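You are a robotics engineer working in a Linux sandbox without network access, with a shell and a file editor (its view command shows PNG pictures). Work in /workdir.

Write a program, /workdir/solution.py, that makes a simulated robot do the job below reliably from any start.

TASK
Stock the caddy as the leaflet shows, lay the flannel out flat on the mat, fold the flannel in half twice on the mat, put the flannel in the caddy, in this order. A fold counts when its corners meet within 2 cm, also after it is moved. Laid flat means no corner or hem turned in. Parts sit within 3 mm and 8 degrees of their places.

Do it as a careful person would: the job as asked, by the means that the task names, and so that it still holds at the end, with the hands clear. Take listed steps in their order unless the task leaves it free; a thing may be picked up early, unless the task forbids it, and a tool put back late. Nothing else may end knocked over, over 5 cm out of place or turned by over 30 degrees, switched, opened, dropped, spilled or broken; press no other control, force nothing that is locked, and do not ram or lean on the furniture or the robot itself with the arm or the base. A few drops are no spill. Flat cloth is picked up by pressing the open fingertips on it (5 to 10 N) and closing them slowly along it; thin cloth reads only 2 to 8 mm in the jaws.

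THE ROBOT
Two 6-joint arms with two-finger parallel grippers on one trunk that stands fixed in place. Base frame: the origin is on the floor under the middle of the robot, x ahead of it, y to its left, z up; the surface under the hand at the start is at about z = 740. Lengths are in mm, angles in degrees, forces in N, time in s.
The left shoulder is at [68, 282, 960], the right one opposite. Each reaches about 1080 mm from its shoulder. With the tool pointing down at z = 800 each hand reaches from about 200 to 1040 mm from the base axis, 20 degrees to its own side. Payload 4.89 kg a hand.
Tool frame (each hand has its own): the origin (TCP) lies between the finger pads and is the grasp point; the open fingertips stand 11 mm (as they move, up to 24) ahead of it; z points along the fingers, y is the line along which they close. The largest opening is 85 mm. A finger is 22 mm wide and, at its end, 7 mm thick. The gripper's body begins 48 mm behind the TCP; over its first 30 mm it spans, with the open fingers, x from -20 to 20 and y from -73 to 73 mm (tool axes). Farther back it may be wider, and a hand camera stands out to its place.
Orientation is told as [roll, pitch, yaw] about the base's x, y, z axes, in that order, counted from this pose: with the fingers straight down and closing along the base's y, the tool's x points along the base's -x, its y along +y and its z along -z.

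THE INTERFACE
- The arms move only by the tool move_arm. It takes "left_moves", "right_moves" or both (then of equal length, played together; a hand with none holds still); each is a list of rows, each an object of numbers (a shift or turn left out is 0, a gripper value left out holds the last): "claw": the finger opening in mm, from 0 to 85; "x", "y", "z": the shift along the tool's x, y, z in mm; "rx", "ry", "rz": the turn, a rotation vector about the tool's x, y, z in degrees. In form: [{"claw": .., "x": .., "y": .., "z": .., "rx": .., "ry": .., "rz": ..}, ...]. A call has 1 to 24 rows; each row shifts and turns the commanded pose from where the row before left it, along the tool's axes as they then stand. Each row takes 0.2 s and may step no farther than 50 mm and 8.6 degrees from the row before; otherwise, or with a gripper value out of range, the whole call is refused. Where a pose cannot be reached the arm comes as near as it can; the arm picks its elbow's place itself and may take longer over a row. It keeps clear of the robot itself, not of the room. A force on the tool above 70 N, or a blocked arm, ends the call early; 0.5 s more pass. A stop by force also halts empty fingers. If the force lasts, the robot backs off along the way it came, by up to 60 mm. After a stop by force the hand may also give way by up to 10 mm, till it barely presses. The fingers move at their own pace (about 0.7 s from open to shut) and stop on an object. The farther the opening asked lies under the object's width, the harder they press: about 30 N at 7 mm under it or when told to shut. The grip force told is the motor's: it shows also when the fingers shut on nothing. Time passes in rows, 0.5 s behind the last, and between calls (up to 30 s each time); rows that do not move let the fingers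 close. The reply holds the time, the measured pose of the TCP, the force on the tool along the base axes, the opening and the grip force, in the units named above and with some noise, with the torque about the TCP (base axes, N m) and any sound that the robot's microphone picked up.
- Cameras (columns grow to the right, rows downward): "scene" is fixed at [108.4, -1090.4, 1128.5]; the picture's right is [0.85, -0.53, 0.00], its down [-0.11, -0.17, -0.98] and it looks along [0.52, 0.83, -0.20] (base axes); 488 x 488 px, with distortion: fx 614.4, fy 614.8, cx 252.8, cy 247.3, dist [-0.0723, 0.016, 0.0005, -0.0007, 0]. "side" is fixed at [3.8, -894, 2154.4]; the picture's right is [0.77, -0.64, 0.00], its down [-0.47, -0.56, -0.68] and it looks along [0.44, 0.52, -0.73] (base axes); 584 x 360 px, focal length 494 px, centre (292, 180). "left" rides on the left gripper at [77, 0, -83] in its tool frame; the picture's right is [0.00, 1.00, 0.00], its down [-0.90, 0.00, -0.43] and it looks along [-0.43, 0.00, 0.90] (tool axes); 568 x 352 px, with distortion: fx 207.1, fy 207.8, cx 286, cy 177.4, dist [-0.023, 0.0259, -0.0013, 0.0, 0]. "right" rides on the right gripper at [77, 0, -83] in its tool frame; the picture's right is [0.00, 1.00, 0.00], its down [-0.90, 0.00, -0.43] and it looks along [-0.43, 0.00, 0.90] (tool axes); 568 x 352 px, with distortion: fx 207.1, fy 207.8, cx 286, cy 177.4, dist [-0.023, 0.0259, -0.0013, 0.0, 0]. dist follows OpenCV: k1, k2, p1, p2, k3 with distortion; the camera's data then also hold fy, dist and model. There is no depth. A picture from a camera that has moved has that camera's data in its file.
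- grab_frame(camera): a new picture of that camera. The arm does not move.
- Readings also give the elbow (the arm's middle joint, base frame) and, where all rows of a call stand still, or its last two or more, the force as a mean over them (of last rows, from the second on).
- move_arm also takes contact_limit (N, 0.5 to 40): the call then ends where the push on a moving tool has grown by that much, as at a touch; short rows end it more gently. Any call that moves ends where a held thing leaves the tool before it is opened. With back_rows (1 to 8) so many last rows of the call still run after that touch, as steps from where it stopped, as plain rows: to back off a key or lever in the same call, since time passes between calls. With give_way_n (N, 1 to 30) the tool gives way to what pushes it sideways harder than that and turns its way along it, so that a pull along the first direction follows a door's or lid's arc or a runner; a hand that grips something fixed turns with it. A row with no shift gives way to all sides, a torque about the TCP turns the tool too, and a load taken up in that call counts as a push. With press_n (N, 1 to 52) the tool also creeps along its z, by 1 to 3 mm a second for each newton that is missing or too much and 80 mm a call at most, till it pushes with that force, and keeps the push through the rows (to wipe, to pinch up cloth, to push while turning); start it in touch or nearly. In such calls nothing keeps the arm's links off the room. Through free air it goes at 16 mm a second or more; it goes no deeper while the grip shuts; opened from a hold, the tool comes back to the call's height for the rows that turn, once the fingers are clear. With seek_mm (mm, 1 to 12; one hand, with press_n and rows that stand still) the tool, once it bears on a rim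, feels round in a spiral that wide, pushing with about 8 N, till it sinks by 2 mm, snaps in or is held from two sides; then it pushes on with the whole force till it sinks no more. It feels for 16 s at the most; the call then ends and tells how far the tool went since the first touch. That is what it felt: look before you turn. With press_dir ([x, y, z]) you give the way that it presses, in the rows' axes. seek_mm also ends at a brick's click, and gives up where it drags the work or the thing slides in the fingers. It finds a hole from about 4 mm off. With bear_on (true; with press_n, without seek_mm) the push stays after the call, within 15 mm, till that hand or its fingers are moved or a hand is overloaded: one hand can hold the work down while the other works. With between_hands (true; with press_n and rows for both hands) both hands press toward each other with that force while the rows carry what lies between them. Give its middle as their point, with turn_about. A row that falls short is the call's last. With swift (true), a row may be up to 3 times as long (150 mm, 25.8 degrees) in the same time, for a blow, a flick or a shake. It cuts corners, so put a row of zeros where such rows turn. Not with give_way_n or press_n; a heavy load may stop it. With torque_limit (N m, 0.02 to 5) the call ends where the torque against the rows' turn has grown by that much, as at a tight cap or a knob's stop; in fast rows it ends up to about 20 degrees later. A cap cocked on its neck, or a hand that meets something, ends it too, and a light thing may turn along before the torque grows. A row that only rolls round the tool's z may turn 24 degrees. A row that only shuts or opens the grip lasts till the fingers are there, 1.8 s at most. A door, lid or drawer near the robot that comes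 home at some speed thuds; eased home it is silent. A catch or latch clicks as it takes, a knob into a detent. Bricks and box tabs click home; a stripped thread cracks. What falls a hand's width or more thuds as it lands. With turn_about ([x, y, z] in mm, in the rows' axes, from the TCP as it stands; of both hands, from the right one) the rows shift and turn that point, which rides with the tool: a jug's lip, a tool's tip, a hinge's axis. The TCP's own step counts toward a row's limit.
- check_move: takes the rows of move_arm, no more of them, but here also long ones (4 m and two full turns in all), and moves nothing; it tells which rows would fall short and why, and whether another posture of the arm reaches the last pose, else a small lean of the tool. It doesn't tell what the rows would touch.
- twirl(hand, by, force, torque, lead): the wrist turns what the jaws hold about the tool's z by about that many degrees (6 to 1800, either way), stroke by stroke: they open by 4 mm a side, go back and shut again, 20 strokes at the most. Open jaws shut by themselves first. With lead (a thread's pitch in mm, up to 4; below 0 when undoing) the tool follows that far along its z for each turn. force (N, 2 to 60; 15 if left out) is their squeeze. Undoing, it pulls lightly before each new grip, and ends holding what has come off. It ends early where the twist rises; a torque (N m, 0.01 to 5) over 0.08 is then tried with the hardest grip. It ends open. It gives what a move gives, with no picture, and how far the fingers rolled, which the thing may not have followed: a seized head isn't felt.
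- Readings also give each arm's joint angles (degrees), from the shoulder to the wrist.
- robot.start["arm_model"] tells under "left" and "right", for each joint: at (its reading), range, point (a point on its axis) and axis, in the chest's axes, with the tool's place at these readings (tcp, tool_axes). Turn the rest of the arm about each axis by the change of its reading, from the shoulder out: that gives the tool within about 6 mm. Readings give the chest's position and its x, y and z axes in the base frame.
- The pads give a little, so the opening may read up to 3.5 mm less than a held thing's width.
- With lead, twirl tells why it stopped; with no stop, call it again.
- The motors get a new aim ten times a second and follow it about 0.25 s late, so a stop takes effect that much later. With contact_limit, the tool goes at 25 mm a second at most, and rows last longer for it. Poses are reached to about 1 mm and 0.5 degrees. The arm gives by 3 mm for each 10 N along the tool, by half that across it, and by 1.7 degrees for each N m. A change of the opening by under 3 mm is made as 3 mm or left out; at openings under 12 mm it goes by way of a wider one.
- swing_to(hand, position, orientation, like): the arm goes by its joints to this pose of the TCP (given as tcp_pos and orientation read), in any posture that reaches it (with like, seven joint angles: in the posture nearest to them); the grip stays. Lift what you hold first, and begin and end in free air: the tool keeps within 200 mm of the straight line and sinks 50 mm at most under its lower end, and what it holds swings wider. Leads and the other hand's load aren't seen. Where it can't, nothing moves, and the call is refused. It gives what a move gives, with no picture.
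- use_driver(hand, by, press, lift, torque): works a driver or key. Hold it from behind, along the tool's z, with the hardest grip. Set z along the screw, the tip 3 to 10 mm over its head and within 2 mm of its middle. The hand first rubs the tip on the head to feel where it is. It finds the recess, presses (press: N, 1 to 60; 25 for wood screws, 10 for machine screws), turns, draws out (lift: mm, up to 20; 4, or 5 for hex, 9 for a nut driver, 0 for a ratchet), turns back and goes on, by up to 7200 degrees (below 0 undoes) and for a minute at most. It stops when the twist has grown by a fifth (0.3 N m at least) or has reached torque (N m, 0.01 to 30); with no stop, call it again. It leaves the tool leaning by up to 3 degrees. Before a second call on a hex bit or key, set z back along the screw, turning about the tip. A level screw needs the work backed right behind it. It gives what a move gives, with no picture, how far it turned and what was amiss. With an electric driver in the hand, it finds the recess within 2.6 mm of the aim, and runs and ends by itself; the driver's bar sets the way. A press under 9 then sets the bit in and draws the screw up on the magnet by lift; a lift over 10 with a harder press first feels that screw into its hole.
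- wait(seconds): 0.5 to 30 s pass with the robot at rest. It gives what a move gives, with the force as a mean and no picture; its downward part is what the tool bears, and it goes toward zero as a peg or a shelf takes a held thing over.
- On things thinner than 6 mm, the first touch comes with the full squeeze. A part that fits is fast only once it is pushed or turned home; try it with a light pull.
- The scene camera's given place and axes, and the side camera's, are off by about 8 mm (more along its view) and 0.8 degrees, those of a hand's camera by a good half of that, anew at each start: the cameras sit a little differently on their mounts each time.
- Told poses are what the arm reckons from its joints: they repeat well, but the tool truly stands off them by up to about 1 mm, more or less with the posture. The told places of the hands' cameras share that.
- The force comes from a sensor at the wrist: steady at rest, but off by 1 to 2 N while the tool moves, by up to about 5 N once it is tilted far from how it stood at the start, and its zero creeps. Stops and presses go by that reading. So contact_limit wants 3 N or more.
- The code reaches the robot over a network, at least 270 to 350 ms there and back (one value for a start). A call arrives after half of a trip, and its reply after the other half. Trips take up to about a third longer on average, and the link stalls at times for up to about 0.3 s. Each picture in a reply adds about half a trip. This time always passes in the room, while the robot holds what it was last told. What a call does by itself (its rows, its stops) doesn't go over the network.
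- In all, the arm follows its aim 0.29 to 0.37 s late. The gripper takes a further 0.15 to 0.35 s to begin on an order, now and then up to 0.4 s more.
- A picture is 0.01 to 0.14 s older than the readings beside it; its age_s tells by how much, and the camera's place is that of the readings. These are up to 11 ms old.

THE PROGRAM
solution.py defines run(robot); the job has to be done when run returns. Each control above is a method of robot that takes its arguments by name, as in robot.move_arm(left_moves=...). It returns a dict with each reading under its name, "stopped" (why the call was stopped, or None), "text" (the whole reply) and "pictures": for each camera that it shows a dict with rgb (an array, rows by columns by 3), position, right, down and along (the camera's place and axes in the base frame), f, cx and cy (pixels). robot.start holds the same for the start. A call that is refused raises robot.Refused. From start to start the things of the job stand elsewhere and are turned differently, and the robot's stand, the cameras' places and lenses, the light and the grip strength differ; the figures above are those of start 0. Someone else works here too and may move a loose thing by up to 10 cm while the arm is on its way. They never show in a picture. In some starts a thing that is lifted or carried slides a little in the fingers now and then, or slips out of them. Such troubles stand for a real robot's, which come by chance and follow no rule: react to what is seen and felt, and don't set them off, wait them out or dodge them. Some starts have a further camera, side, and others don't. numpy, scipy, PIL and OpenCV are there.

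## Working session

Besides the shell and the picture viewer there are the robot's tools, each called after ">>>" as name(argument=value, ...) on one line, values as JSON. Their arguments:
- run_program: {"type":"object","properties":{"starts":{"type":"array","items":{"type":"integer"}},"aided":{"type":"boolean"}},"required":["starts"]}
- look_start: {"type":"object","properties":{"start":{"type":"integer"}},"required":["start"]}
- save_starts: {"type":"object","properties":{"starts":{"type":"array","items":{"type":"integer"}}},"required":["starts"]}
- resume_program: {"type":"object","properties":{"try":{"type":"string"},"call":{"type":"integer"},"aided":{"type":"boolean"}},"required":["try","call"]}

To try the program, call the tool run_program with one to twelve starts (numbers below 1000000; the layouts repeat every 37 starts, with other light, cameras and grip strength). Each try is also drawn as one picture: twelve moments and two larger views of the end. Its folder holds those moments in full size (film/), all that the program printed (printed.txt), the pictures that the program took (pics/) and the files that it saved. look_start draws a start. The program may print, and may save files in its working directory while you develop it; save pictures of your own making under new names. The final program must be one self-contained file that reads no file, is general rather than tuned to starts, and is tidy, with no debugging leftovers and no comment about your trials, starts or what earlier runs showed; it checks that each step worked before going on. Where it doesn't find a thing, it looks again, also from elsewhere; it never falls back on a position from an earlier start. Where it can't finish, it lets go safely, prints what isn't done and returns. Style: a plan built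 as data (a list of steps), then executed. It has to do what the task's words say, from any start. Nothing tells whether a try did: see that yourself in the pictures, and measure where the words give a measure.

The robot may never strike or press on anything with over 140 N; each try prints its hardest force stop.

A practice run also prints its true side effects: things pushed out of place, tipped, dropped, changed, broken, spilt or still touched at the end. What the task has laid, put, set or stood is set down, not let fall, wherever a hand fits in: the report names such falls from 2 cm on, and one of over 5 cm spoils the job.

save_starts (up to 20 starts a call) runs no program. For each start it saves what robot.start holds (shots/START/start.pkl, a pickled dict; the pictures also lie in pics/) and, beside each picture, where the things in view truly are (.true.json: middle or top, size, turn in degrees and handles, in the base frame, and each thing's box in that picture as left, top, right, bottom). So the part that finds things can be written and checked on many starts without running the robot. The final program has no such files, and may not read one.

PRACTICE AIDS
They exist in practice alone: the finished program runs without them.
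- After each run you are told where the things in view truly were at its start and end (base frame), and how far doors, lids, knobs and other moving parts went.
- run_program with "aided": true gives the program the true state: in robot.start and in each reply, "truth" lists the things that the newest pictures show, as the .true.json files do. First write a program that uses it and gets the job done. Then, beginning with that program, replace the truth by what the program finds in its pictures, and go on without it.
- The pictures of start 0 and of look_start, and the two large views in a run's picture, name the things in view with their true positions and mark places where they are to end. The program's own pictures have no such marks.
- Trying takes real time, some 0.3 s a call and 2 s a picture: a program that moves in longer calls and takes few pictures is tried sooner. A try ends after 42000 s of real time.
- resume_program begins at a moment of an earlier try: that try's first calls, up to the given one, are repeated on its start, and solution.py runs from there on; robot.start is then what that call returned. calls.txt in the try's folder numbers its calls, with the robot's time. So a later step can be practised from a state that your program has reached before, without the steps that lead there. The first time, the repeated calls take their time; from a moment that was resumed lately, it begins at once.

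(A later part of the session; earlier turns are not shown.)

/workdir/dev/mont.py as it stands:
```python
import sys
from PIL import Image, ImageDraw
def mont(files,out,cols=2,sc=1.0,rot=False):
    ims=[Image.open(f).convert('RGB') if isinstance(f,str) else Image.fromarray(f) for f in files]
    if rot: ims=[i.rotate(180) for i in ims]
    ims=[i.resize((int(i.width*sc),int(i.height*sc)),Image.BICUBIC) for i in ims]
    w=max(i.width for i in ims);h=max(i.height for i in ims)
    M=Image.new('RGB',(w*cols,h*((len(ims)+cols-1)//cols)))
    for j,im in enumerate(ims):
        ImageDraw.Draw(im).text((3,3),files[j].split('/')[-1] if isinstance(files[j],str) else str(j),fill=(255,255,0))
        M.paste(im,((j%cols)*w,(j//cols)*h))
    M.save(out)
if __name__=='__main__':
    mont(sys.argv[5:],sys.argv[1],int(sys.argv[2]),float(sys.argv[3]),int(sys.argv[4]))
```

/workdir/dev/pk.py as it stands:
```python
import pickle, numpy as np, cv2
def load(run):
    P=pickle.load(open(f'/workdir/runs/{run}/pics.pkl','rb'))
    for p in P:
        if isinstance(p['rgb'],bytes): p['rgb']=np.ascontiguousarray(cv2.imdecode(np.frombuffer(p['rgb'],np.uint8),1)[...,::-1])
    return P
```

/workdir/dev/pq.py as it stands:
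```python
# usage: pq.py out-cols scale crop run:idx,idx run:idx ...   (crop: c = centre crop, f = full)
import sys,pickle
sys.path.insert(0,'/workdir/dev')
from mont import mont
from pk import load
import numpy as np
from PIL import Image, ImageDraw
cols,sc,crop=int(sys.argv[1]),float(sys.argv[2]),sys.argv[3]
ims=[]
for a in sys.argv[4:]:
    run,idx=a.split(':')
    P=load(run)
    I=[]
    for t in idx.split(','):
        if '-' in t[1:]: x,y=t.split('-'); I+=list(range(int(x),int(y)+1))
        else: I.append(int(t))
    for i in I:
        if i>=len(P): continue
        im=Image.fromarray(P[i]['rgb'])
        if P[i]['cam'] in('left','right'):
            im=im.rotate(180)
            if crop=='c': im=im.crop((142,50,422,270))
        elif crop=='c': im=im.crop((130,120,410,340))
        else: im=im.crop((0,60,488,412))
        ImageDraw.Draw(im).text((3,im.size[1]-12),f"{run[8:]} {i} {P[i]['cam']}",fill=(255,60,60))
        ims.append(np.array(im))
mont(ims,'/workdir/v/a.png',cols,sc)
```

```bash
cd /workdir; grep -n "def stow" -B3 -A34 runs/043_start15/solution.py | cut -c1-200 | grep -v STATES; for r in $(cd runs; ls -d 043_* 042_start5); do if grep -q "STOWED\|stow:" runs/$r/log.txt; then echo "== $r $(grep VARIANT runs/$r/log.txt | cut -c60-)"; n=$(grep -n FOLDED runs/$r/log.txt | tail -1 | cut -d: -f1); tail -n +$((n-1)) runs/$r/log.txt | grep "pic\|HOLDS\|STOWED\|LOST\|SHORT" | cut -c1-120 | head -9; fi; done
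```

```text
1707-        log("FOLDED", sides_of(corners), corners.round().tolist())  #D
1708-        return corners
1709-
1710:    def stow(self, corners):
1711-        """Take the folded flannel by its fold, and lay it in the caddy's tray."""
1712-        ends = self.near_ends(corners[[0, 3]])
1713-        place, tilt = line_between(*ends), V["tilt"]
1714-        if V["toe"]:  #D
1715-            self.choose_grips(norm(ends[1] - ends[0]) - 40, ((-8.0, -90.0), (V["toe"], -90.0)))
1716-        else:  #D
1717-            self.choose_grips(0.0, ((0.0, -90.0),))  #D
1718-            self.park("right")  #D
1719-        self.go(self.hem_path(place, [(V["bite"] - 19, rise, tilt) for rise in (130, 40, 10)]), claw=dict.fromkeys(self.grips, 38))
1720-        self.rig.look("left")  #D
1721-        if V["sided"]:  #D
1722-            self.one_sided(dict.fromkeys(self.grips, 1), (38, 30, 22, 14, 0))
1723-        else:  #D
1724-            self.rig.grip(dict.fromkeys(self.grips, 38 * SHUTTING), press_n=4.0)  #D
1725-        log("HOLDS stow", self.rig.opening("left"), self.rig.opening("right"))  #D
1726-        self.rig.look("left")  #D
1727-        tray = self.bench.in_caddy(TRAY_MIDDLE)
1728-        tray = at_height(carried(np.linalg.inv(self.mat), at_height(tray, MAT_TOP)), tray[2] - self.bench.mat[2])
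1729-        self.carry(self.hem_path(place, ((35, 28, 0), (57, 78, 5), (106, 149, 15), (111, 194, 15))), step=25)
1730-        self.rig.look("scene")  #D
1731-        self.carry(self.hem_path(tray, LAY_IN_TRAY), step=20)
1732-        self.release_hem(tray, *LAY_IN_TRAY[-1], -15)
1733-        self.go({"right": [PARKED["right"]], "left": [self.reaching("left", at_height(tray[:2] + (40, 0), 200), 0.0)]}, claw={"left": 85})
1734-        log("STOWED")  #D
1735-        self.rig.look("left")
1736-
1737-
1739-STARTS = {0: [695, 324, 986, 628, -202, 984], 1: [564, 289, 1055, 413, -585, 1089], 3: [599, 292, 1086, 713, -360, 1031], 5: [671, 332, 1032, 628, -161, 1057], 6: [647, 395, 1076, 429, -557, 1110
1740-
1741-
1742-def where():
1743-    import traceback
1744-    log("MISHAP", " < ".join(f"{f.name}:{f.lineno}" for f in traceback.extract_tb(__import__("sys").exc_info()[2])))
== 042_start5 0, 'way2': 22, 'sided': 1, 'tilt': -8, 'bite': 30, 'toe': 25}
   pic 54 left [[747, 177, 770], [751, 161, 755], [748, 153, 743], [659, 325, 779]] 779.0 0.26
   pic 55 left [[747, 177, 770], [751, 161, 755], [748, 153, 743], [659, 325, 779]] 779.0 0.26
   pic 56 left [[750, 176, 767], [751, 160, 755], [748, 153, 743], [656, 325, 760]] 768.0 0.26
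HOLDS stow 9.2 3.0
   pic 57 left [[760, 177, 762], [756, 159, 753], [748, 153, 743], [653, 324, 754]] 771.0 0.24
   pic 58 scene [[750, 168, 816], [746, 161, 809], [699, 179, 796], [747, 315, 925]] 960.0 0.09
   pic 59 left [[792, -118, 763], [794, -127, 757], [775, -115, 747], [697, 32, 765]] 782.0 0.24
   pic 60 right [[792, -118, 763], [794, -127, 757], [775, -115, 747], [697, 32, 765]] 782.0 0.24
STOWED
== 043_start0  'way2': 22, 'sided': 1, 'tilt': -8, 'bite': 30, 'toe': 30}
   pic 40 left [[748, 149, 743], [747, 149, 752], [755, 147, 750], [748, 154, 748]] 763.0 0.26
   pic 41 left [[748, 149, 743], [747, 149, 752], [755, 147, 750], [748, 154, 748]] 763.0 0.26
   pic 42 left [[748, 149, 743], [747, 149, 751], [755, 147, 750], [748, 154, 748]] 762.0 0.26
HOLDS stow 4.0 6.5
   pic 43 left [[748, 149, 743], [741, 147, 752], [751, 146, 751], [748, 153, 749]] 763.0 0.23
   pic 44 scene [[697, 153, 782], [743, 167, 831], [713, 178, 786], [702, 159, 783]] 949.0 0.09
   pic 45 left [[808, -116, 747], [785, -102, 755], [816, -99, 752], [816, -111, 752]] 788.0 0.23
   pic 46 right [[808, -116, 747], [785, -102, 755], [816, -99, 752], [815, -111, 752]] 787.0 0.24
STOWED
== 043_start1 , 'way2': 15, 'sided': 1, 'tilt': -8, 'bite': 30, 'toe': 0}
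   pic 38 left [[797, 143, 744], [792, 139, 754], [804, 141, 751], [792, 143, 745]] 764.0 0.27
   pic 39 left [[797, 143, 744], [792, 139, 754], [804, 141, 751], [792, 143, 745]] 764.0 0.27
   pic 40 left [[797, 143, 744], [792, 139, 754], [804, 141, 751], [792, 143, 745]] 763.0 0.27
HOLDS stow 5.3 50.5
   pic 41 left [[797, 143, 743], [783, 139, 751], [798, 141, 752], [791, 142, 744]] 771.0 0.24
   pic 42 scene [[749, 167, 777], [772, 164, 808], [772, 167, 793], [758, 181, 790]] 954.0 0.1
   pic 43 left [[825, -101, 747], [839, -107, 762], [823, -96, 757], [852, -92, 747]] 789.0 0.21
STOWED
   pic 44 left [[822, -102, 747], [833, -109, 759], [826, -98, 757], [849, -94, 747]] 780.0 0.22
== 043_start13 , 'way2': 22, 'sided': 0, 'tilt': -8, 'bite': 30, 'toe': 0}
   pic 50 left [[797, 111, 752], [798, 115, 743], [790, 109, 758], [798, 107, 753]] 762.0 0.26
   pic 51 left [[797, 111, 752], [798, 115, 743], [790, 109, 758], [798, 107, 753]] 762.0 0.26
   pic 52 left [[797, 111, 752], [798, 115, 743], [790, 109, 758], [798, 107, 753]] 762.0 0.26
HOLDS stow 4.4 50.4
   pic 53 left [[797, 111, 752], [798, 115, 743], [783, 107, 756], [797, 108, 754]] 774.0 0.25
   pic 54 scene [[759, 112, 785], [734, 143, 777], [785, 112, 805], [767, 109, 786]] 946.0 0.09
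   pic 55 left [[865, -158, 760], [841, -131, 751], [850, -164, 770], [867, -160, 763]] 785.0 0.25
STOWED
   pic 56 left [[865, -158, 760], [841, -131, 751], [850, -164, 770], [867, -160, 763]] 784.0 0.25
== 043_start15  'way2': 22, 'sided': 1, 'tilt': -8, 'bite': 25, 'toe': 0}
   pic 35 left [[805, 252, 747], [803, 250, 746], [809, 246, 750], [819, 249, 748]] 761.0 0.26
   pic 36 left [[805, 252, 747], [803, 250, 746], [809, 246, 750], [819, 249, 748]] 761.0 0.26
   pic 37 left [[805, 252, 747], [803, 250, 746], [809, 246, 750], [819, 249, 748]] 761.0 0.26
HOLDS stow 4.4 49.6
   pic 38 left [[805, 251, 747], [803, 250, 746], [801, 244, 748], [819, 249, 748]] 768.0 0.25
   pic 39 scene [[756, 277, 781], [753, 286, 785], [760, 277, 800], [765, 275, 779]] 950.0 0.1
   pic 40 left [[860, 17, 747], [826, 29, 757], [846, -12, 747], [863, -4, 747]] 781.0 0.22
STOWED
   pic 41 left [[861, 17, 747], [826, 29, 757], [842, -15, 747], [865, -3, 747]] 780.0 0.23
== 043_start18 , 'way2': 22, 'sided': 1, 'tilt': -8, 'bite': 34, 'toe': 25}
   pic 39 left [[740, 103, 745], [749, 95, 743], [741, 94, 749], [744, 109, 746]] 765.0 0.27
   pic 40 left [[740, 103, 745], [749, 95, 743], [741, 94, 749], [744, 109, 746]] 765.0 0.27
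   pic 41 left [[740, 103, 745], [749, 95, 743], [741, 94, 749], [744, 109, 746]] 764.0 0.27
HOLDS stow 4.1 0.0
   pic 42 left [[741, 103, 745], [745, 95, 743], [737, 94, 748], [744, 109, 746]] 762.0 0.24
SHORT stopped in row 4 (right hand): the held thing left the tool; the commanded pose is now the measured one
   pic 43 scene [[738, 102, 745], [742, 94, 743], [733, 94, 748], [742, 108, 746]] 805.0 0.22
   pic 44 left [[751, 123, 743], [756, 146, 743], [765, 123, 743], [732, 122, 743]] 803.0 0.14
   pic 45 left [[751, 123, 743], [756, 146, 743], [765, 123, 743], [732, 122, 743]] 803.0 0.14
== 043_start3  'way2': 22, 'sided': 0, 'tilt': -8, 'bite': 30, 'toe': 25}
   pic 45 left [[755, 45, 758], [764, 49, 754], [751, 56, 746], [754, 58, 744]] 763.0 0.28
   pic 46 left [[755, 45, 758], [764, 49, 754], [751, 56, 746], [754, 58, 744]] 763.0 0.28
   pic 47 left [[755, 45, 758], [764, 49, 754], [751, 56, 746], [754, 58, 744]] 762.0 0.28
HOLDS stow 4.0 4.4
   pic 48 left [[731, 36, 754], [755, 49, 755], [749, 54, 746], [753, 58, 745]] 766.0 0.26
   pic 49 scene [[736, 48, 816], [730, 56, 789], [724, 57, 784], [694, 67, 784]] 951.0 0.08
   pic 50 left [[786, -232, 763], [813, -221, 766], [815, -214, 761], [792, -202, 747]] 775.0 0.26
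   pic 51 right [[786, -232, 763], [813, -221, 766], [815, -214, 761], [792, -202, 747]] 775.0 0.26
STOWED
== 043_start6  'way2': 22, 'sided': 1, 'tilt': 0, 'bite': 30, 'toe': 0}
   pic 58 left [[736, 204, 749], [758, 233, 743], [750, 224, 761], [746, 225, 743]] 763.0 0.28
   pic 59 left [[736, 204, 749], [758, 233, 743], [750, 224, 761], [746, 225, 743]] 763.0 0.28
   pic 60 left [[736, 204, 749], [758, 233, 743], [750, 224, 761], [746, 225, 743]] 763.0 0.28
HOLDS stow 5.3 49.7
   pic 61 left [[737, 203, 750], [758, 234, 743], [746, 220, 759], [747, 225, 743]] 771.0 0.25
   pic 62 scene [[691, 248, 780], [711, 260, 781], [718, 221, 807], [697, 270, 776]] 949.0 0.09
   pic 63 left [[779, -50, 747], [805, -27, 749], [795, -58, 752], [790, -8, 747]] 800.0 0.19
STOWED
   pic 64 left [[775, -52, 747], [802, -29, 747], [791, -59, 751], [786, -9, 747]] 796.0 0.2
== 043_start8  'way2': 15, 'sided': 1, 'tilt': 0, 'bite': 30, 'toe': 30}
   pic 34 left [[789, 230, 749], [792, 239, 743], [792, 244, 745], [797, 236, 747]] 763.0 0.27
   pic 35 left [[789, 230, 749], [792, 239, 743], [792, 244, 745], [797, 236, 747]] 763.0 0.27
   pic 36 left [[789, 230, 749], [792, 239, 743], [792, 244, 745], [797, 236, 747]] 762.0 0.27
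HOLDS stow 4.8 4.8
   pic 37 left [[782, 228, 749], [792, 238, 743], [793, 244, 746], [795, 235, 747]] 768.0 0.23
   pic 38 scene [[769, 235, 818], [743, 246, 786], [762, 242, 787], [763, 247, 802]] 955.0 0.06
   pic 39 left [[838, -29, 754], [859, -17, 747], [865, -16, 753], [852, -16, 753]] 779.0 0.26
   pic 40 right [[838, -29, 754], [859, -17, 747], [865, -16, 753], [852, -16, 753]] 779.0 0.26
STOWED
== 043_start9 , 'way2': 15, 'sided': 1, 'tilt': -8, 'bite': 25, 'toe': 25}
   pic 38 left [[740, 52, 743], [760, 44, 743], [754, 44, 746], [744, 59, 743]] 759.0 0.27
   pic 39 left [[740, 52, 743], [760, 44, 743], [754, 44, 746], [744, 59, 743]] 759.0 0.27
   pic 40 left [[740, 52, 743], [760, 44, 743], [754, 44, 746], [744, 59, 743]] 757.0 0.27
HOLDS stow 6.0 4.0
   pic 41 left [[740, 52, 743], [758, 44, 743], [747, 41, 745], [744, 59, 743]] 762.0 0.26
SHORT stopped in row 4 (left hand): the held thing left the tool; the commanded pose is now the measured one
   pic 42 scene [[746, 52, 743], [764, 43, 743], [755, 41, 743], [746, 58, 743]] 802.0 0.24
   pic 43 left [[717, 37, 744], [736, 58, 749], [737, 62, 753], [693, 62, 743]] 799.0 0.15
   pic 44 scene [[717, 37, 744], [736, 58, 749], [737, 62, 753], [693, 62, 743]] 799.0 0.15
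```

```bash
cd /workdir; cat src/a_core.py
```

```text
"""Stock the polishing caddy, then spread the flannel, fold it twice and put it in the caddy.

Lengths are in mm, angles in degrees, places in the base frame. A hand's pose is the vector
[x, y, z, lean_x, lean_y, yaw]: the tool is turned by yaw about the vertical and then leant, so
that the fingers point toward (lean_x, lean_y) by as many degrees as that vector is long.
"""
import itertools
from contextlib import suppress
from functools import cached_property, lru_cache, partial
from typing import Callable, NamedTuple
import pickle, time  #D

import cv2
import numpy as np
from scipy import ndimage, optimize, spatial
from scipy.spatial.transform import Rotation

HANDS = ("left", "right")
UP = np.array([0.0, 0.0, 1.0])
TOOL_DOWN = np.diag([-1.0, 1.0, -1.0])
PAD_WIDTH = 22.0
_LOG = open("log.txt", "w")  #D
_PICS = []  #D
np.set_printoptions(precision=1, suppress=True, linewidth=200)  #D
def log(*a):  #D
    print(*[round(float(x), 2) if isinstance(x, (float, np.floating)) else x for x in a], file=_LOG); _LOG.flush()  #D


def where():  #D
    import traceback, sys  #D
    log("MISHAP", " < ".join(f"{f.name}:{f.lineno}" for f in traceback.extract_tb(sys.exc_info()[2])))  #D
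LIMIT = 1150  #D


class Mishap(Exception):
    """A thing is not where it was thought to be; a new look and a new try may help."""


class Failed(Exception):
    """A step could not be done."""


# ---------------------------------------------------------------- geometry

def heading(angle):
    return np.array([np.cos(np.radians(angle)), np.sin(np.radians(angle))])


def bearing(vector):
    return float(np.degrees(np.arctan2(vector[1], vector[0])))


def wrap(angle, period=360.0):
    return (angle + period / 2) % period - period / 2


def norm(vector):
    return np.linalg.norm(vector, axis=-1)


def unit(vector):
    return np.asarray(vector, float) / max(norm(vector), 1e-9)


def across(vector):
    """The plane vector turned a quarter turn to the left."""
    return np.array([-vector[1], vector[0]])


def at_height(point, z):
    return np.array([point[0], point[1], z], float)


def pose(point, yaw=0.0, lean=(0.0, 0.0)):
    return np.array([*point[:3], *lean, yaw], float)


def shifted(q, offset):
    return q + np.array([*offset, 0.0, 0.0, 0.0])


def at_least(q, z):
    return shifted(q, max(0.0, z - q[2]) * UP)


def lean_matrix(lean):
    return Rotation.from_rotvec([lean[1], -lean[0], 0.0], degrees=True).as_matrix()


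def tool_axes(q):
    return lean_matrix(q[3:5]) @ turn_matrix("z", q[5]) @ TOOL_DOWN


def downward(q):
    """The downward direction in the tool's axes."""
    return (-tool_axes(q)[2]).tolist()


def turn_matrix(axis, angle):
    return Rotation.from_euler(axis, angle, degrees=True).as_matrix()


def frame(point, axes=np.eye(3)):
    return np.block([[axes, np.array(point, float)[:, None]], [np.zeros((1, 3)), np.ones((1, 1))]])


def level_frame(place, z=0.0):
    """The frame at a place [x, y, yaw] of the table."""
    return frame(at_height(place, z), turn_matrix("z", place[2]))


def carried(matrix, points):
    return np.asarray(points, float) @ matrix[:3, :3].T + matrix[:3, 3]


def pose_of(tool):
    """The pose of a hand whose tool has this frame."""
    lean = unit(tool[:2, 2]) * np.degrees(np.arccos(np.clip(-tool[2, 2], -1, 1)))
    return pose(tool[:3, 3], bearing((lean_matrix(lean).T @ tool[:3, :3] @ TOOL_DOWN)[:, 0]), lean)


def tip_ahead(opening):
    """How far the fingertips stand ahead of the TCP; the linkage swings them forward as they shut."""
    return np.sqrt(57.15 ** 2 - (opening / 2 - 5.1) ** 2) - 32.8


# ---------------------------------------------------------------- the arms

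SIDE = {"left": 1.0, "right": -1.0}
UPPER_ARM, FOREARM, WRIST_SIDE, WRIST_AHEAD, WRIST_TO_TCP = 425.0, 392.0, 134.0, 100.0, 242.0


def shoulder(hand):
    return np.array([60.0, 420.0 * SIDE[hand], 960.0])


class Posture:
    """Where the joints of an arm lie for a pose of its hand."""

    def __init__(self, hand, q):
        axes, base, side = tool_axes(q), shoulder(hand), SIDE[hand]
        self.wrist = q[:3] - WRIST_TO_TCP * axes[:, 2]
        flat = (self.wrist - base)[:2]
        self.azimuth = bearing(flat) + side * np.degrees(np.arcsin(min(1.0, WRIST_SIDE / norm(flat))))
        ahead, normal = at_height(heading(self.azimuth), 0), at_height(heading(self.azimuth + 90), 0)
        link = np.cross(axes[:, 2], normal)
        self.regular = norm(link)
        link = unit(link)
        self.inner_wrist = self.wrist - WRIST_AHEAD * link
        self.forearm_end = self.inner_wrist + side * WRIST_SIDE * normal
        out, rise = (self.forearm_end - base) @ ahead, self.forearm_end[2] - base[2]
        span = np.hypot(out, rise)
        self.spare = min(UPPER_ARM + FOREARM - span, span - 200.0)
        cosine = (UPPER_ARM ** 2 + span ** 2 - FOREARM ** 2) / (2 * UPPER_ARM * span)
        lift = np.arctan2(rise, out) + np.arccos(np.clip(cosine, -1, 1))
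        self.elbow = base + UPPER_ARM * (np.cos(lift) * ahead + np.sin(lift) * UP)
        self.roll = np.degrees(np.arctan2(np.cross(-link, axes[:, 0]) @ axes[:, 2], -link @ axes[:, 0]))
        self.roll += 360 * np.round((self.azimuth - q[5] - self.roll) / 360)

    def underside(self):
        """Points under the wrist's joints."""
        disc = np.insert(45 * heading(np.arange(0, 360, 45)).T, 2, -62, axis=1)
        return np.vstack([joint + disc for joint in (self.wrist, self.inner_wrist, self.forearm_end)])

    def fine(self, spare=10.0):
        return self.spare >= spare and abs(self.roll) <= 170 and self.regular > 0.3


def leant_to_reach(hand, point, yaw, ahead=0.0, lean=(0.0, 0.0), toward=None):
    """The pose with this point so far ahead of the TCP, and with this lean.

    Where the arm needs that, it leans farther: away from the shoulder, or else along the bearing toward."""
    way = heading(bearing(point - shoulder(hand)) if toward is None else toward)
    for extra in np.arange(0.0, 70.0 - norm(lean), 2.0):
        q = pose(point, yaw, lean + extra * way)
        q = shifted(q, -ahead * tool_axes(q)[:, 2])
        if Posture(hand, q).spare >= 10:
            break
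    return q


# ---------------------------------------------------------------- pictures

class View:
    """A picture of a hand's camera, with the camera's frame and lens and with the frame and opening of the hand."""

    def __init__(self, data, hand, tool, opening):
        self.rgb, self.hand, self.tool, self.opening = data["rgb"].astype(np.float32), hand, tool, opening
        self.told = frame(data["position"], Rotation.from_matrix(np.column_stack([data["right"], data["down"], data["along"]])).as_matrix())
        self.lens = np.array([[data["f"], 0, data["cx"]], [0, data.get("fy", data["f"]), data["cy"]], [0, 0, 1]], float)
        self.dist = np.array(data.get("dist", np.zeros(5)), float)
        self.mount(np.zeros(6))

    @cached_property
    def tones(self):
        """For each pixel: log red over green, log blue over green, and log green."""
        red, green, blue = np.moveaxis(np.log(cv2.GaussianBlur(self.rgb, (0, 0), 0.6) + 2), -1, 0)
        return np.stack([red - green, blue - green, green], -1)

    def mount(self, error):
        """Correct the told place by the shift and the turn with which the camera sits on its mount."""
        self.position = carried(self.told, error[:3])
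        self.axes = self.told[:3, :3] @ Rotation.from_rotvec(error[3:], degrees=True).as_matrix()

    def shows(self, points):
        """Which of the points lie within the picture and not behind the fingers."""
        pixels = self.project(points)
        inside = (pixels > 4).all(-1) & (pixels < np.array(self.rgb.shape[1::-1]) - 5).all(-1)
        eye, ray = (self.position - self.tool[:3, 3]) @ self.tool[:3, :3], (np.asarray(points, float) - self.position) @ self.tool[:3, :3]
        _, y, z = np.moveaxis(eye + ray * (eye[0] - PAD_WIDTH / 2) / np.maximum(-ray[..., :1], 1e-6), -1, 0)
        behind = tip_ahead(self.opening) + 4 - z
        between = (np.abs(y) < 0.85 * self.opening / 2 - 3) & (z > -35)
        return inside & ((behind < 0) | between | (np.abs(y) > self.opening / 2 + 14 + behind))

    def project(self, points):
        """Pixels of the points; far outside the picture for those that the camera cannot see."""
        local = (np.asarray(points, float) - self.position) @ self.axes
        depth = np.maximum(local[..., 2], 1e-3)
        x, y = local[..., 0] / depth, local[..., 1] / depth
        r2 = np.minimum(x * x + y * y, 4.0)
        k1, k2, p1, p2, k3 = self.dist
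        gain = 1 + r2 * (k1 + r2 * (k2 + r2 * k3))
        u = x * gain + 2 * p1 * x * y + p2 * (r2 + 2 * x * x)
        v = y * gain + p1 * (r2 + 2 * y * y) + 2 * p2 * x * y
        pixels = np.stack([u, v], -1) * self.lens.diagonal()[:2] + self.lens[:2, 2]
        return np.where(r2[..., None] < 4.0, pixels, -1000.0)

    def rays(self, pixels):
        pixels = np.asarray(pixels, float)
        ideal = cv2.undistortPoints(pixels.reshape(-1, 1, 2), self.lens, self.dist).reshape(-1, 2)
        rays = np.column_stack([ideal, np.ones(len(ideal))]) @ self.axes.T
        return (rays / norm(rays)[:, None]).reshape(*pixels.shape[:-1], 3)

    def on_plane(self, pixels, point, normal=UP):
        rays = self.rays(pixels)
        return self.position + rays * (((point - self.position) @ normal) / (rays @ normal))[..., None]

    def sample(self, image, points, outside=0.0):
        """The image's values at the pixels where a two-dimensional array of points appears."""
        pixels = self.project(points).astype(np.float32)
        return cv2.remap(image.astype(np.float32), pixels[..., 0], pixels[..., 1], cv2.INTER_LINEAR,
                         borderMode=cv2.BORDER_CONSTANT, borderValue=(outside,) * 3)

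    def edge_strength(self, lines):
        """How fast the colour changes along these lines of pixels; changes of shade count less."""
        slope = slopes(self.rgb, lines)
        return norm(slope - 0.6 * slope.mean(axis=-1, keepdims=True))


def slopes(image, lines):
    return ndimage.gaussian_filter1d(cv2.remap(image, lines[..., 0], lines[..., 1], cv2.INTER_CUBIC), 1.5, axis=1, order=1, mode="nearest")


def triangulate(eyes, points):
    """The place where the lines from the eyes through the points meet, and the widest miss."""
    rejections = [np.eye(3) - np.outer(d, d) for d in (unit(point - eye) for eye, point in zip(eyes, points))]
    place = np.linalg.solve(sum(rejections), sum(r @ eye for r, eye in zip(rejections, eyes)))
    return place, max(norm(r @ (place - eye)) for r, eye in zip(rejections, eyes))


# ---------------------------------------------------------------- the robot

class Rig:
    """The robot, driven by poses in the base frame."""

    def __init__(self, robot):
        self.robot = robot
        self.reading = robot.start
        self.aim = {hand: self.pose(hand) for hand in HANDS}
        self.mounts = {hand: np.zeros(6) for hand in HANDS}
        self.eyes = {}

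    def tool(self, hand):
        axes = Rotation.from_euler("xyz", self.reading[hand + "_orientation"], degrees=True).as_matrix() @ TOOL_DOWN
        return frame(self.reading[hand + "_tcp_pos"], axes)

    def pose(self, hand, tool=None):
        q = pose_of(self.tool(hand) if tool is None else tool)
        roll = -SIDE[hand] * self.reading[hand + "_joint angles"][6]
        q[5] += 360 * np.round((Posture(hand, q).roll - roll) / 360)
        return q

    def opening(self, hand):
        return self.reading[hand + "_opening"]

    def force(self, hand):
        return np.array(self.reading[hand + "_ft_force"], float)

    def send(self, rows, **options):
        """One call of move_arm; returns why it was stopped, or None."""
        t0 = time.time()  #D
        self.reading = self.robot.move_arm(**{hand + "_moves": moves for hand, moves in rows.items()}, **options)
        log("   t", self.reading["t"], "w", round(time.time() - t0), "n", len(list(rows.values())[0]), options or "", (self.reading["stopped"] or "")[:150], *[f"{h[0].upper()} {self.pose(h)} F{self.force(h)} o{self.opening(h)} g{self.reading[h + '_grasp_force']}" for h in rows])  #D
        return self.reading["stopped"]

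    def move(self, paths, step=45.0, turn=8.4, claw=None, **options):
        """Lead the hands together through their lists of poses; returns why they were stopped, or None."""
        paths = {hand: np.vstack([self.aim[hand], path]) for hand, path in paths.items()}
        legs = np.array([np.diff(path, axis=0) for path in paths.values()])
        turn /= 1 + max(norm(path[:, 3:5]).max() for path in paths.values()) / 200
        counts = np.maximum(norm(legs[..., :3]) / step, norm(legs[..., 3:]) / turn).max(axis=0)
        counts = np.maximum(np.ceil(counts - 1e-6), 1).astype(int)
        marks = np.concatenate([[0]] + [leg + np.arange(1, n + 1) / n for leg, n in enumerate(counts)])
        poses = {hand: np.column_stack([np.interp(marks, np.arange(len(path)), column) for column in path.T]) for hand, path in paths.items()}
        for batch in np.array_split(np.arange(1, len(marks)), np.ceil((len(marks) - 1) / 24)):
            rows = {hand: [row_between(way[k - 1], way[k]) for k in batch] for hand, way in poses.items()}
            for hand in set(rows) & set(claw or ()):
                rows[hand][0]["claw"] = float(claw[hand])
            stopped = self.send(rows, **options)
            misses = {hand: self.pose(hand) - way[batch[-1]] for hand, way in poses.items()}
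            for hand, miss in misses.items():
                astray = stopped or norm(miss[:3]) > 5 or norm(miss[3:]) > 2
                if astray and not stopped: log("   ASTRAY", hand, miss, [l[:200] for l in self.reading["text"].split("\n") if ":" not in l[:25]][:1])  #D
                self.aim[hand] = poses[hand][batch[-1]] + (miss if astray or "press_n" in options else 0)
            if stopped or max(norm(miss[:3]) for miss in misses.values()) > 15:
                return stopped or "fell short"
        return None

    def grip(self, openings, **options):
        """Take the jaws through their lists of openings while the arms stand still."""
        stopped = self.send({hand: [{"claw": float(w)} for w in widths] for hand, widths in openings.items()}, **options)
        if stopped or options:
            self.aim.update({hand: self.pose(hand) for hand in openings})
        return stopped

    def look(self, camera):
        reply = self.robot.grab_frame(camera=camera)
        hand = camera if camera in HANDS else "left"
        view = View(reply["pictures"][camera], hand, self.tool(hand), self.opening(hand))
        view.mount(self.mounts.get(camera, np.zeros(6)))
        if camera in self.eyes:
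            view.tool = view.told @ np.linalg.inv(self.eyes[hand])
            self.aim[hand] = self.pose(hand, view.tool)
        view.index = len(_PICS); _PICS.append(dict(reply["pictures"][camera], rgb=cv2.imencode(".jpg", np.ascontiguousarray(reply["pictures"][camera]["rgb"][..., ::-1]), [cv2.IMWRITE_JPEG_QUALITY, 97, cv2.IMWRITE_JPEG_SAMPLING_FACTOR, cv2.IMWRITE_JPEG_SAMPLING_FACTOR_444])[1].tobytes(), cam=camera, mount=self.mounts.get(camera), tool=view.tool, truth=reply.get("truth"), reading={k: v for k, v in self.reading.items() if k.startswith(HANDS) or k == "t"}))  #D
        fl = [t for t in reply.get("truth") or [] if t["name"] == "flannel"]  #D
        log("   pic", view.index, camera, *([np.array(fl[0]["own_corners"]).astype(int).tolist(), fl[0]["top_z"], fl[0]["lies_open"]] if fl else []))  #D
        return view


def row_between(a, b):
    axes = tool_axes(a)
    turn = Rotation.from_matrix(axes.T @ tool_axes(b)).as_rotvec(degrees=True)
    return dict(zip(("x", "y", "z", "rx", "ry", "rz"), map(float, [*axes.T @ (b - a)[:3], *turn])))
```

```bash
cd /workdir; cat dev/exp19.py | cut -c1-200; tail -n +3 dev/states.py | cut -c1-160; for s in 13 19 1 4 20; do echo $s; grep "STEP" runs/053_start$s/log.txt | tail -5 | tr '\n' ';'; echo; done; for s in 7 25 3 6 14 11; do echo $s; grep "STEP" runs/052_start$s/log.txt | tail -4 | tr '\n' ';'; echo; done; head -3 runs/053_start13/calls.txt | cut -c1-200
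```

```text
def true_corners(folder):
    folder.rig.look("left")
    fl = [t for t in _PICS[-1]["truth"] if t["name"] == "flannel"][0]
    return carried(np.linalg.inv(folder.mat), fl["own_corners"])


def run(robot):
    rig, bench = Rig(robot), Bench()
    folder = Folder(rig, bench)
    try:
        start = known(robot, rig, bench)
        outline = folder.overview()
        corners = true_corners(folder)
        middle = outline.mean(axis=0)
        order = [k for k in np.argsort(-norm(corners[:, :2] - middle)) if corners[k, 2] < 4 and norm(outline - corners[k, :2]).min() < 6][:2]
        for k in order:
            try:
                corners = true_corners(folder)
                tip = tip_at(outline, corners[k, :2])
                folder.take({"left": (tip, CORNER_PINCH, 0.0)})
                way = at_height(-heading(tip.inward), 0)
                q = rig.aim["left"]
                folder.go({"left": [shifted(q, 90 * UP)] * 5 + [shifted(q, 35 * way + 20 * UP)]})
                rig.grip({"left": [50]})
                folder.go({"left": [shifted(rig.aim["left"], 70 * UP)]})
                c = true_corners(folder)[k]
                log("CREASE after pinch", k, c)
                for name, force, rows, depth in (("8N", 8.0, 5, 5), ("35N", 35.0, 5, 9), ("15N long", 15.0, 72, 12), ("open", 6.0, 0, 14)):
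                    if c[2] < 5:
                        break
                    spot = Tip(c[:2], tip.inward).inside(depth - 4)
                    yaw = wrap(tip.inward + 90, 180)
                    folder.go({"left": [folder.reaching("left", at_height(spot, rise), yaw, FINGERTIPS) for rise in (70, 35, 20, 6)]}, claw={"left": 0}, step=15)
                    if rows:
                        for _ in range(max(rows // 24, 1)):
                            rig.grip({"left": [0] * min(rows, 24)}, press_n=force)
                    else:
                        rig.grip({"left": [0, 0, 0, 0, 18, 18, 32, 32, 42, 42, 50]}, press_n=force)
                    pressed = true_corners(folder)[k]
                    folder.go({"left": [shifted(rig.aim["left"], 60 * UP)] * 3})
                    c = true_corners(folder)[k]
                    log("CREASE after", name, pressed, c)
                outline = folder.overview(["left"])
            except Mishap:
                where()
    except (Mishap, Failed, robot.Refused):
        where()
        log(__import__("sys").exc_info()[1])
    finally:
        pickle.dump(_PICS, open("pics.pkl", "wb"))
STATES = {0: {'mounts': {'left': [1.818, 0.418, -4.957, -0.08, 0.113, 0.121], 'right': [-3.21, -2.054, -1.73, 0.295, -0.123, -0.064]}, 'mat': [783.08, 303.65, 0
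STARTS = {0: [695, 324, 986, 628, -202, 984], 1: [564, 289, 1055, 413, -585, 1089], 3: [599, 292, 1086, 713, -360, 1031], 5: [671, 332, 1032, 628, -161, 1057], 


def where():
    import traceback
    log("MISHAP", " < ".join(f"{f.name}:{f.lineno}" for f in traceback.extract_tb(__import__("sys").exc_info()[2])))


def known(robot, rig, bench, start=None):
    if start is None:
        here = np.r_[robot.start["left_tcp_pos"], robot.start["right_tcp_pos"]]
        start = min(STARTS, key=lambda s: norm(here - STARTS[s]))
    state = STATES[start]
    rig.mounts = {k: np.array(v) for k, v in state["mounts"].items()}
    rig.eyes = {k: np.array(v) for k, v in state["eyes"].items()}
    bench.mat, bench.caddy = np.array(state["mat"]), np.array(state["caddy"])
    log("calibration 1", [0] * 12 + state["mat"])
    return start
13
STEP fold the flannel in half 553.8;STEP fold the flannel in half again 653.7;STEP see where the caddy stands 714.8;STEP put the flannel in the caddy 729.7;STEP take the hands clear 807.5;
19
STEP fold the flannel in half 1030.0;STEP fold the flannel in half again 1115.9;STEP see where the caddy stands 1168.9;STEP put the flannel in the caddy 1184.0;STEP take the hands clear 1260.1;
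1
STEP fold the flannel in half 740.4;STEP fold the flannel in half again 825.8;STEP see where the caddy stands 878.0;STEP put the flannel in the caddy 892.3;STEP take the hands clear 968.3;
4
STEP fold the flannel in half 1034.2;STEP fold the flannel in half again 1106.5;STEP see where the caddy stands 1159.0;STEP put the flannel in the caddy 1173.7;STEP take the hands clear 1249.0;
20
STEP fold the flannel in half 758.0;STEP fold the flannel in half again 880.9;STEP see where the caddy stands 935.7;STEP put the flannel in the caddy 951.0;STEP take the hands clear 1028.2;
7
STEP fold the flannel in half again 622.1;STEP see where the caddy stands 682.3;STEP put the flannel in the caddy 696.5;STEP take the hands clear 769.9;
25
STEP fold the flannel in half again 596.7;STEP see where the caddy stands 653.1;STEP put the flannel in the caddy 667.3;STEP take the hands clear 735.6;
3
STEP fold the flannel in half again 670.4;STEP see where the caddy stands 729.0;STEP put the flannel in the caddy 743.5;STEP take the hands clear 815.7;
6
STEP fold the flannel in half again 750.6;STEP see where the caddy stands 810.0;STEP put the flannel in the caddy 824.2;STEP take the hands clear 897.0;
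14
STEP fold the flannel in half again 673.2;STEP see where the caddy stands 732.4;STEP put the flannel in the caddy 746.6;STEP take the hands clear 819.4;
11
STEP fold the flannel in half again 652.6;STEP see where the caddy stands 704.5;STEP put the flannel in the caddy 720.0;STEP take the hands clear 794.4;
1 1.1 s move_arm
2 3.7 s move_arm
3 4.0 s grab_frame
```

```bash
cd /workdir/dev; python pq.py 3 1.5 c 053_start13:102,103 053_start6:119 053_start2:136 053_start20:120 053_start4:134; grep -n "STEP see where" -B12 ../runs/053_start13/log.txt | cut -c1-170; grep -n " 71[0-9]\.[0-9] s\| 70[0-9]\.[0-9] s" ../runs/053_start13/calls.txt; awk '/^   t /{w+=$4} END{print w}' ../runs/053_start13/log.txt;  for r in ../runs/053_*; do awk '/^   t /{w+=$4; t=$2} END{printf "%d/%d ", w, t}' $r/log.txt; done; echo; for r in ../runs/052_*; do awk '/^   t /{w+=$4; t=$2} END{printf "%d/%d ", w, t}' $r/log.txt; done; ls -l --time-style=full-iso ../runs/053_*/log.txt | cut -c30-
```

```text
514-   pic 97 right [[738, 111, 777], [748, 113, 743], [747, 112, 746], [739, 111, 776]] 777.0 0.25
515-   t 697.3 w 50 n 1   L [744.9 250.  784.6 -26.1 -22.2  94.5] F[0.9 0.4 0.4] o17.7 g0.1 R [742.8 123.9 784.6 -23.9  31.4  81.7] F[0.5 0.6 1. ] o17.7 g0.0
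516-   t 700.0 w 26 n 8   L [740.2 249.7 892.5 -14.7 -21.9  92.1] F[ 1.3  0.7 -0.2] o17.7 g0.1 R [739.  124.2 892.3 -13.1  30.6  85. ] F[0.6 0.1 1. ] o17.7 g0.0
517-   t 704.8 w 13 n 15   L [ 786.1  235.2 1101.2   -0.2    0.1   -0. ] F[-0.3  0.2 -0.7] o85.1 g0.1 R [ 600.4 -121.1  950.2   -0.     0.3   20. ] F[-0.2 -0.1  0.3] o17.
518-OVERVIEW
519-   pic 98 left [[749, 108, 753], [748, 113, 743], [747, 112, 744], [753, 109, 747]] 756.0 0.26
520-FOLDED [158.8 164.7 158.6 160.3] [5.2 5.2 4.5 2.9] [[-47.0, 57.0], [111.0, 48.0], [115.0, 212.0], [-44.0, 218.0]]
521-   t 709.8 w 13 n 10   L [732.9 129.1 796.1   0.    0.1 -48.3] F[-0.4 -0.2 -0.2] o0.0 g18.6
522-   t 711.4 w 9 n 3   L [746.1 114.9 778.7  -0.1   0.2 -48.2] F[-0.4  0.5 -0.1] o0.0 g18.4
523-   t 713.3 w 24 n 4 {'press_n': 8.0, 'press_dir': [-0.0, -0.0, 1.0]}  L [746.5 114.8 769.4   0.1   0.2 -48.2] F[-2.4  0.4  9. ] o0.0 g18.8
524-   t 714.8 w 18 n 2   L [746.1 114.9 814.7   0.    0.1 -48.2] F[ 0.4  0.4 -0.5] o0.0 g19.1
525-   pic 99 left [[749, 108, 751], [748, 113, 743], [747, 112, 744], [753, 109, 746]] 754.0 0.26
526:STEP see where the caddy stands 714.8
346:346 700.0 s move_arm
347:347 704.8 s move_arm
348:348 705.2 s grab_frame
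349:349 709.8 s move_arm
350:350 711.4 s move_arm
351:351 713.3 s move_arm
352:352 714.8 s move_arm
353:353 715.2 s grab_frame
354:354 718.8 s move_arm
4953
6679/972 8583/1236 4953/811 586/302 8631/1263 5251/935 7549/1031 7861/1190 8509/1229 8784/1253 9330/1246 9459/1278 
3257/759 7093/1085 4977/798 4821/823 6106/1009 6299/1070 5405/969 4460/739 4945/819 6424/1046 5928/901 4233/773 7 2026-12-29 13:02:14.116341276 +0000 ../runs/053_start1/log.txt
3 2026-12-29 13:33:08.848257982 +0000 ../runs/053_start10/log.txt
1 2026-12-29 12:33:14.268419410 +0000 ../runs/053_start13/log.txt
6 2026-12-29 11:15:53.560627819 +0000 ../runs/053_start14/log.txt
5 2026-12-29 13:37:55.652245102 +0000 ../runs/053_start19/log.txt
9 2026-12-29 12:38:52.748404210 +0000 ../runs/053_start2/log.txt
9 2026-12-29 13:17:10.625063687 +0000 ../runs/053_start20/log.txt
7 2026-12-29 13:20:32.264630085 +0000 ../runs/053_start24/log.txt
5 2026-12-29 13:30:49.488264240 +0000 ../runs/053_start25/log.txt
7 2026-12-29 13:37:50.424245336 +0000 ../runs/053_start4/log.txt
5 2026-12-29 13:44:39.045158548 +0000 ../runs/053_start5/log.txt
7 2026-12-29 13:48:52.608745489 +0000 ../runs/053_start6/log.txt
```

View /workdir/v/a.png

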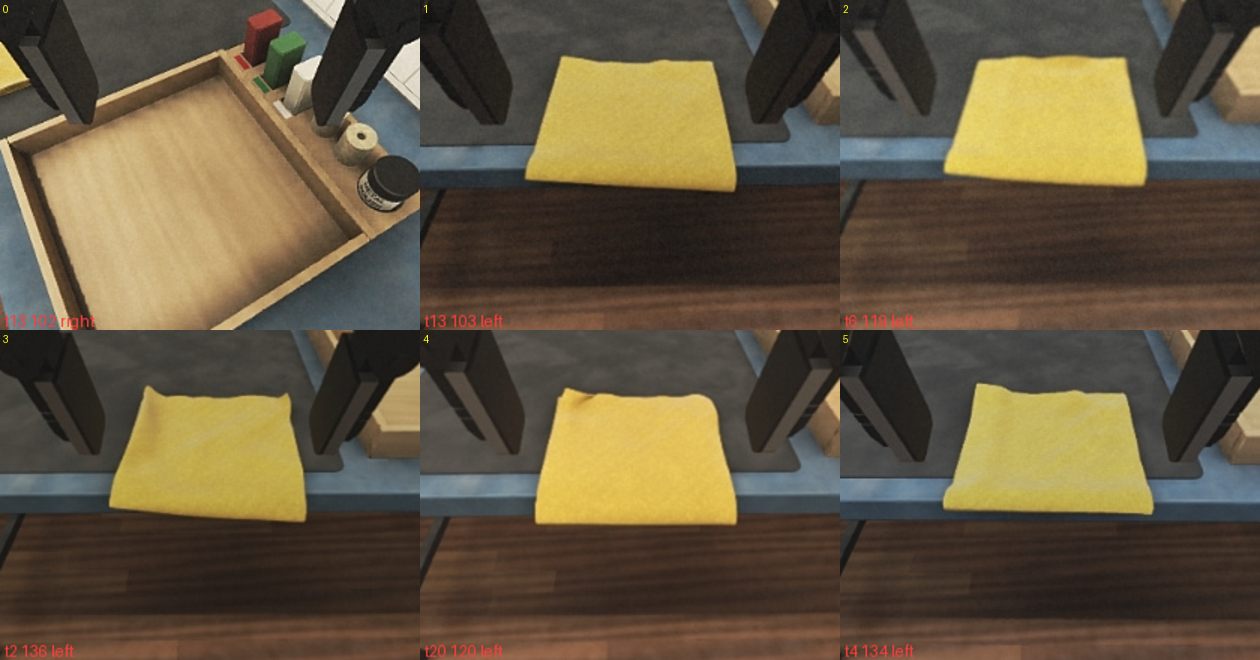

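```bash
cd /workdir; for r in runs/051_* runs/043_* runs/050_*; do awk -v r=$r '/^   t /{w+=$4; t=$2} /^   pic/{p=$0} /^FOLDED/{printf "%s t=%d w=%d %s\n", substr(r,6), t, w, substr(p,8,100)}' $r/log.txt; done | sort -t= -k2 -n | head -32
```

```text
043_start8 t=281 w=1663 26 left [[593, 257, 736], [909, 245, 743], [908, 250, 748], [595, 260, 738]] 755.0 0.5
043_start15 t=301 w=1886 27 left [[913, 257, 764], [907, 262, 759], [601, 261, 743], [599, 263, 743]] 764.0 0.51
043_start18 t=313 w=1923 28 left [[868, 107, 746], [553, 109, 743], [553, 110, 734], [867, 113, 748]] 757.0 0.5
043_start8 t=323 w=1873 34 left [[789, 230, 749], [792, 239, 743], [792, 244, 745], [797, 236, 747]] 763.0 0.27
043_start1 t=337 w=2075 30 left [[912, 148, 747], [598, 159, 733], [596, 164, 733], [907, 147, 747]] 751.0 0.51
043_start15 t=344 w=2112 35 left [[805, 252, 747], [803, 250, 746], [809, 246, 750], [819, 249, 748]] 761.0 0.26
043_start9 t=360 w=2280 30 left [[858, 54, 752], [547, 65, 745], [547, 68, 741], [859, 63, 743]] 757.0 0.5
043_start0 t=365 w=2281 32 left [[860, 150, 744], [546, 165, 737], [547, 162, 741], [858, 155, 752]] 755.0 0.51
043_start1 t=379 w=2293 38 left [[797, 143, 744], [792, 139, 754], [804, 141, 751], [792, 143, 745]] 764.0 0.27
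043_start18 t=381 w=2241 39 left [[740, 103, 745], [749, 95, 743], [741, 94, 749], [744, 109, 746]] 765.0 0.27
043_start9 t=404 w=2479 38 left [[740, 52, 743], [760, 44, 743], [754, 44, 746], [744, 59, 743]] 759.0 0.27
043_start0 t=407 w=2483 40 left [[748, 149, 743], [747, 149, 752], [755, 147, 750], [748, 154, 748]] 763.0 0.26
043_start3 t=421 w=2756 37 left [[552, 62, 736], [552, 62, 743], [863, 59, 757], [865, 61, 747]] 757.0 0.51
043_start13 t=433 w=2447 42 left [[911, 111, 760], [908, 115, 743], [598, 122, 738], [598, 117, 742]] 760.0 0.51
043_start3 t=464 w=2957 45 left [[755, 45, 758], [764, 49, 754], [751, 56, 746], [754, 58, 744]] 763.0 0.28
043_start13 t=477 w=2624 50 left [[797, 111, 752], [798, 115, 743], [790, 109, 758], [798, 107, 753]] 762.0 0.26
043_start6 t=515 w=2950 50 left [[853, 215, 761], [560, 230, 752], [554, 215, 739], [864, 233, 743]] 761.0 0.49
050_start7 t=523 w=1887 80 left [[556, 210, 732], [867, 208, 743], [866, 208, 745], [555, 214, 736]] 751.0 0.52
050_start22 t=543 w=1959 82 left [[862, 212, 754], [554, 228, 746], [550, 218, 735], [859, 214, 744]] 756.0 0.5
043_start6 t=558 w=3129 58 left [[736, 204, 749], [758, 233, 743], [750, 224, 761], [746, 225, 743]] 763.0 0.28
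050_start6 t=560 w=1950 84 left [[861, 205, 758], [555, 213, 731], [559, 209, 728], [863, 211, 743]] 758.0 0.5
050_start21 t=564 w=2126 83 left [[545, 264, 741], [858, 251, 752], [859, 255, 745], [547, 264, 739]] 752.0 0.51
050_start7 t=573 w=2185 90 left [[706, 212, 754], [706, 215, 743], [703, 215, 745], [712, 215, 754]] 761.0 0.26
050_start22 t=586 w=2191 90 left [[700, 211, 748], [696, 219, 752], [695, 207, 758], [699, 214, 743]] 762.0 0.26
050_start6 t=603 w=2146 92 left [[696, 198, 753], [697, 208, 767], [688, 206, 768], [701, 204, 743]] 768.0 0.26
050_start21 t=608 w=2317 91 left [[710, 251, 746], [701, 250, 745], [701, 254, 743], [703, 248, 747]] 760.0 0.26
050_start11 t=631 w=2376 91 left [[563, 88, 753], [867, 63, 746], [871, 58, 743], [557, 70, 737]] 757.0 0.51
050_start7 t=645 w=2601 102 left [[799, -70, 760], [781, -55, 747], [800, -68, 748], [806, -64, 761]] 766.0 0.27
050_start16 t=656 w=2541 96 left [[861, 61, 747], [547, 66, 739], [546, 68, 740], [860, 58, 750]] 751.0 0.5
050_start22 t=661 w=2632 102 left [[791, -71, 747], [793, -66, 751], [786, -79, 756], [782, -67, 747]] 776.0 0.26
050_start6 t=676 w=2525 104 left [[823, -12, 751], [830, 11, 764], [788, -64, 758], [781, -55, 747]] 776.0 0.29
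050_start11 t=679 w=2599 101 left [[703, 79, 749], [698, 65, 745], [700, 60, 743], [696, 59, 763]] 763.0 0.26
```

```bash
cd /workdir; grep -n " 28[0-3]\.[0-9] s" runs/043_start8/calls.txt; head -4 runs/048_start8/log.txt | cut -c1-200;  head -3 runs/048_start8/calls.txt; grep -n "def run" -A25 runs/049_start8/solution.py | cut -c1-160; cat dev/build.sh; cat dev/t55.py | head -60
```

```text
123:123 281.0 s move_arm
124:124 281.4 s grab_frame
calibration 1 [0, 0, 0, 0, 0, 0, 0, 0, 0, 0, 0, 0, 832.27, 404.19, 0.08]
VARIANT {'flings': 4, 'short1': 0, 'short2': 0, 'draw': 5, 'aside': 0, 'pitch': 10}
   t 282.4 w 2 n 2   L [ 785.2  385.5 1101.2    0.     0.     0.1] F[ 0.3  0.1 -0.1] o85.1 g0.0 R [ 600.1 -119.8  950.3   -0.2   -0.2   20.2] F[-0.8  0.  -0.4] o14.5 g0.1
OVERVIEW
1 3.5 s move_arm
2 6.3 s move_arm
3 6.6 s grab_frame
1751:def run(robot):
1752-    rig, bench = Rig(robot), Bench()
1753-    folder = Folder(rig, bench)
1754-    try:
1755-        start, _ = POINTS[min(POINTS, key=lambda t: abs(t - robot.start["t"]))]
1756-        known(robot, rig, bench, start)
1757-        log("VARIANT", V)
1758-        folder.stow(folder.fold_again(folder.folded()))
1759-    except (Mishap, Failed, robot.Refused):
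1760-        where()
1761-        log(__import__("sys").exc_info()[1])
1762-        rig.look("scene")
1763-    finally:
1764-        pickle.dump(_PICS, open("pics.pkl", "wb"))
#!/bin/bash
cd /workdir; cat "$@" > solution.py; python3 -m py_compile solution.py && date
from mock import *
g['where']=lambda: print(traceback.format_exc())
Tip.refound=lambda s,o: s; Tip.squared=lambda s,o: s.point
R=lambda x,y,a,b: poly([(x,y),(x+a,y),(x+a,y+b),(x,y+b)])
g['outline_in']=lambda *a: R(-80,-80,160,160)
for cxy in [(813,-40),(813,60),(763,-140),(763,60),(813,-90),(763,-40)]:
    rig=MockRig(); b=bench(*cxy); f=Folder(rig,b)
    outs=[]; last=[None]
    def outline(h,s,half):
        if half==460: last[0]=outs.pop(0); return last[0]
        if half==230: return R(s[0]-2,35,300,310) if last[0][:,1].max()>300 else last[0]
        if half==110: return R(s[0],s[1],10,10)
        if half==130: return R(13,40,155,155)
        return R(-45.5,35,310,310)
    f.outline=outline
    rig.q['left']=f.reaching("left",(140,180,360),0.0); rig.q['right']=CLEAR.copy(); rig.aim=dict(rig.q)
    outs[:]=[R(30,35,220,310),R(20,35,310,310),R(20,35,310,310), R(-49,52,310,158),R(-47,55,158,158)]
    print(cxy); f.spread(); f.fold_once(); f.fold_again(); f.stow()
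    f.fetch(R(56,-227,160,160))
    for p,a in (((335,345),225),((335,36),135),((20,36),45),((20,345),-45)): rig.q['left']=f.reaching('left',(140,180,360),0.0); rig.q['right']=CLEAR.copy(); rig.aim=dict(rig.q); f.iron("left",np.array([p,(177,190)],float),0)
    show(rig)
    print('   t',round(rig.reading['t']))
```

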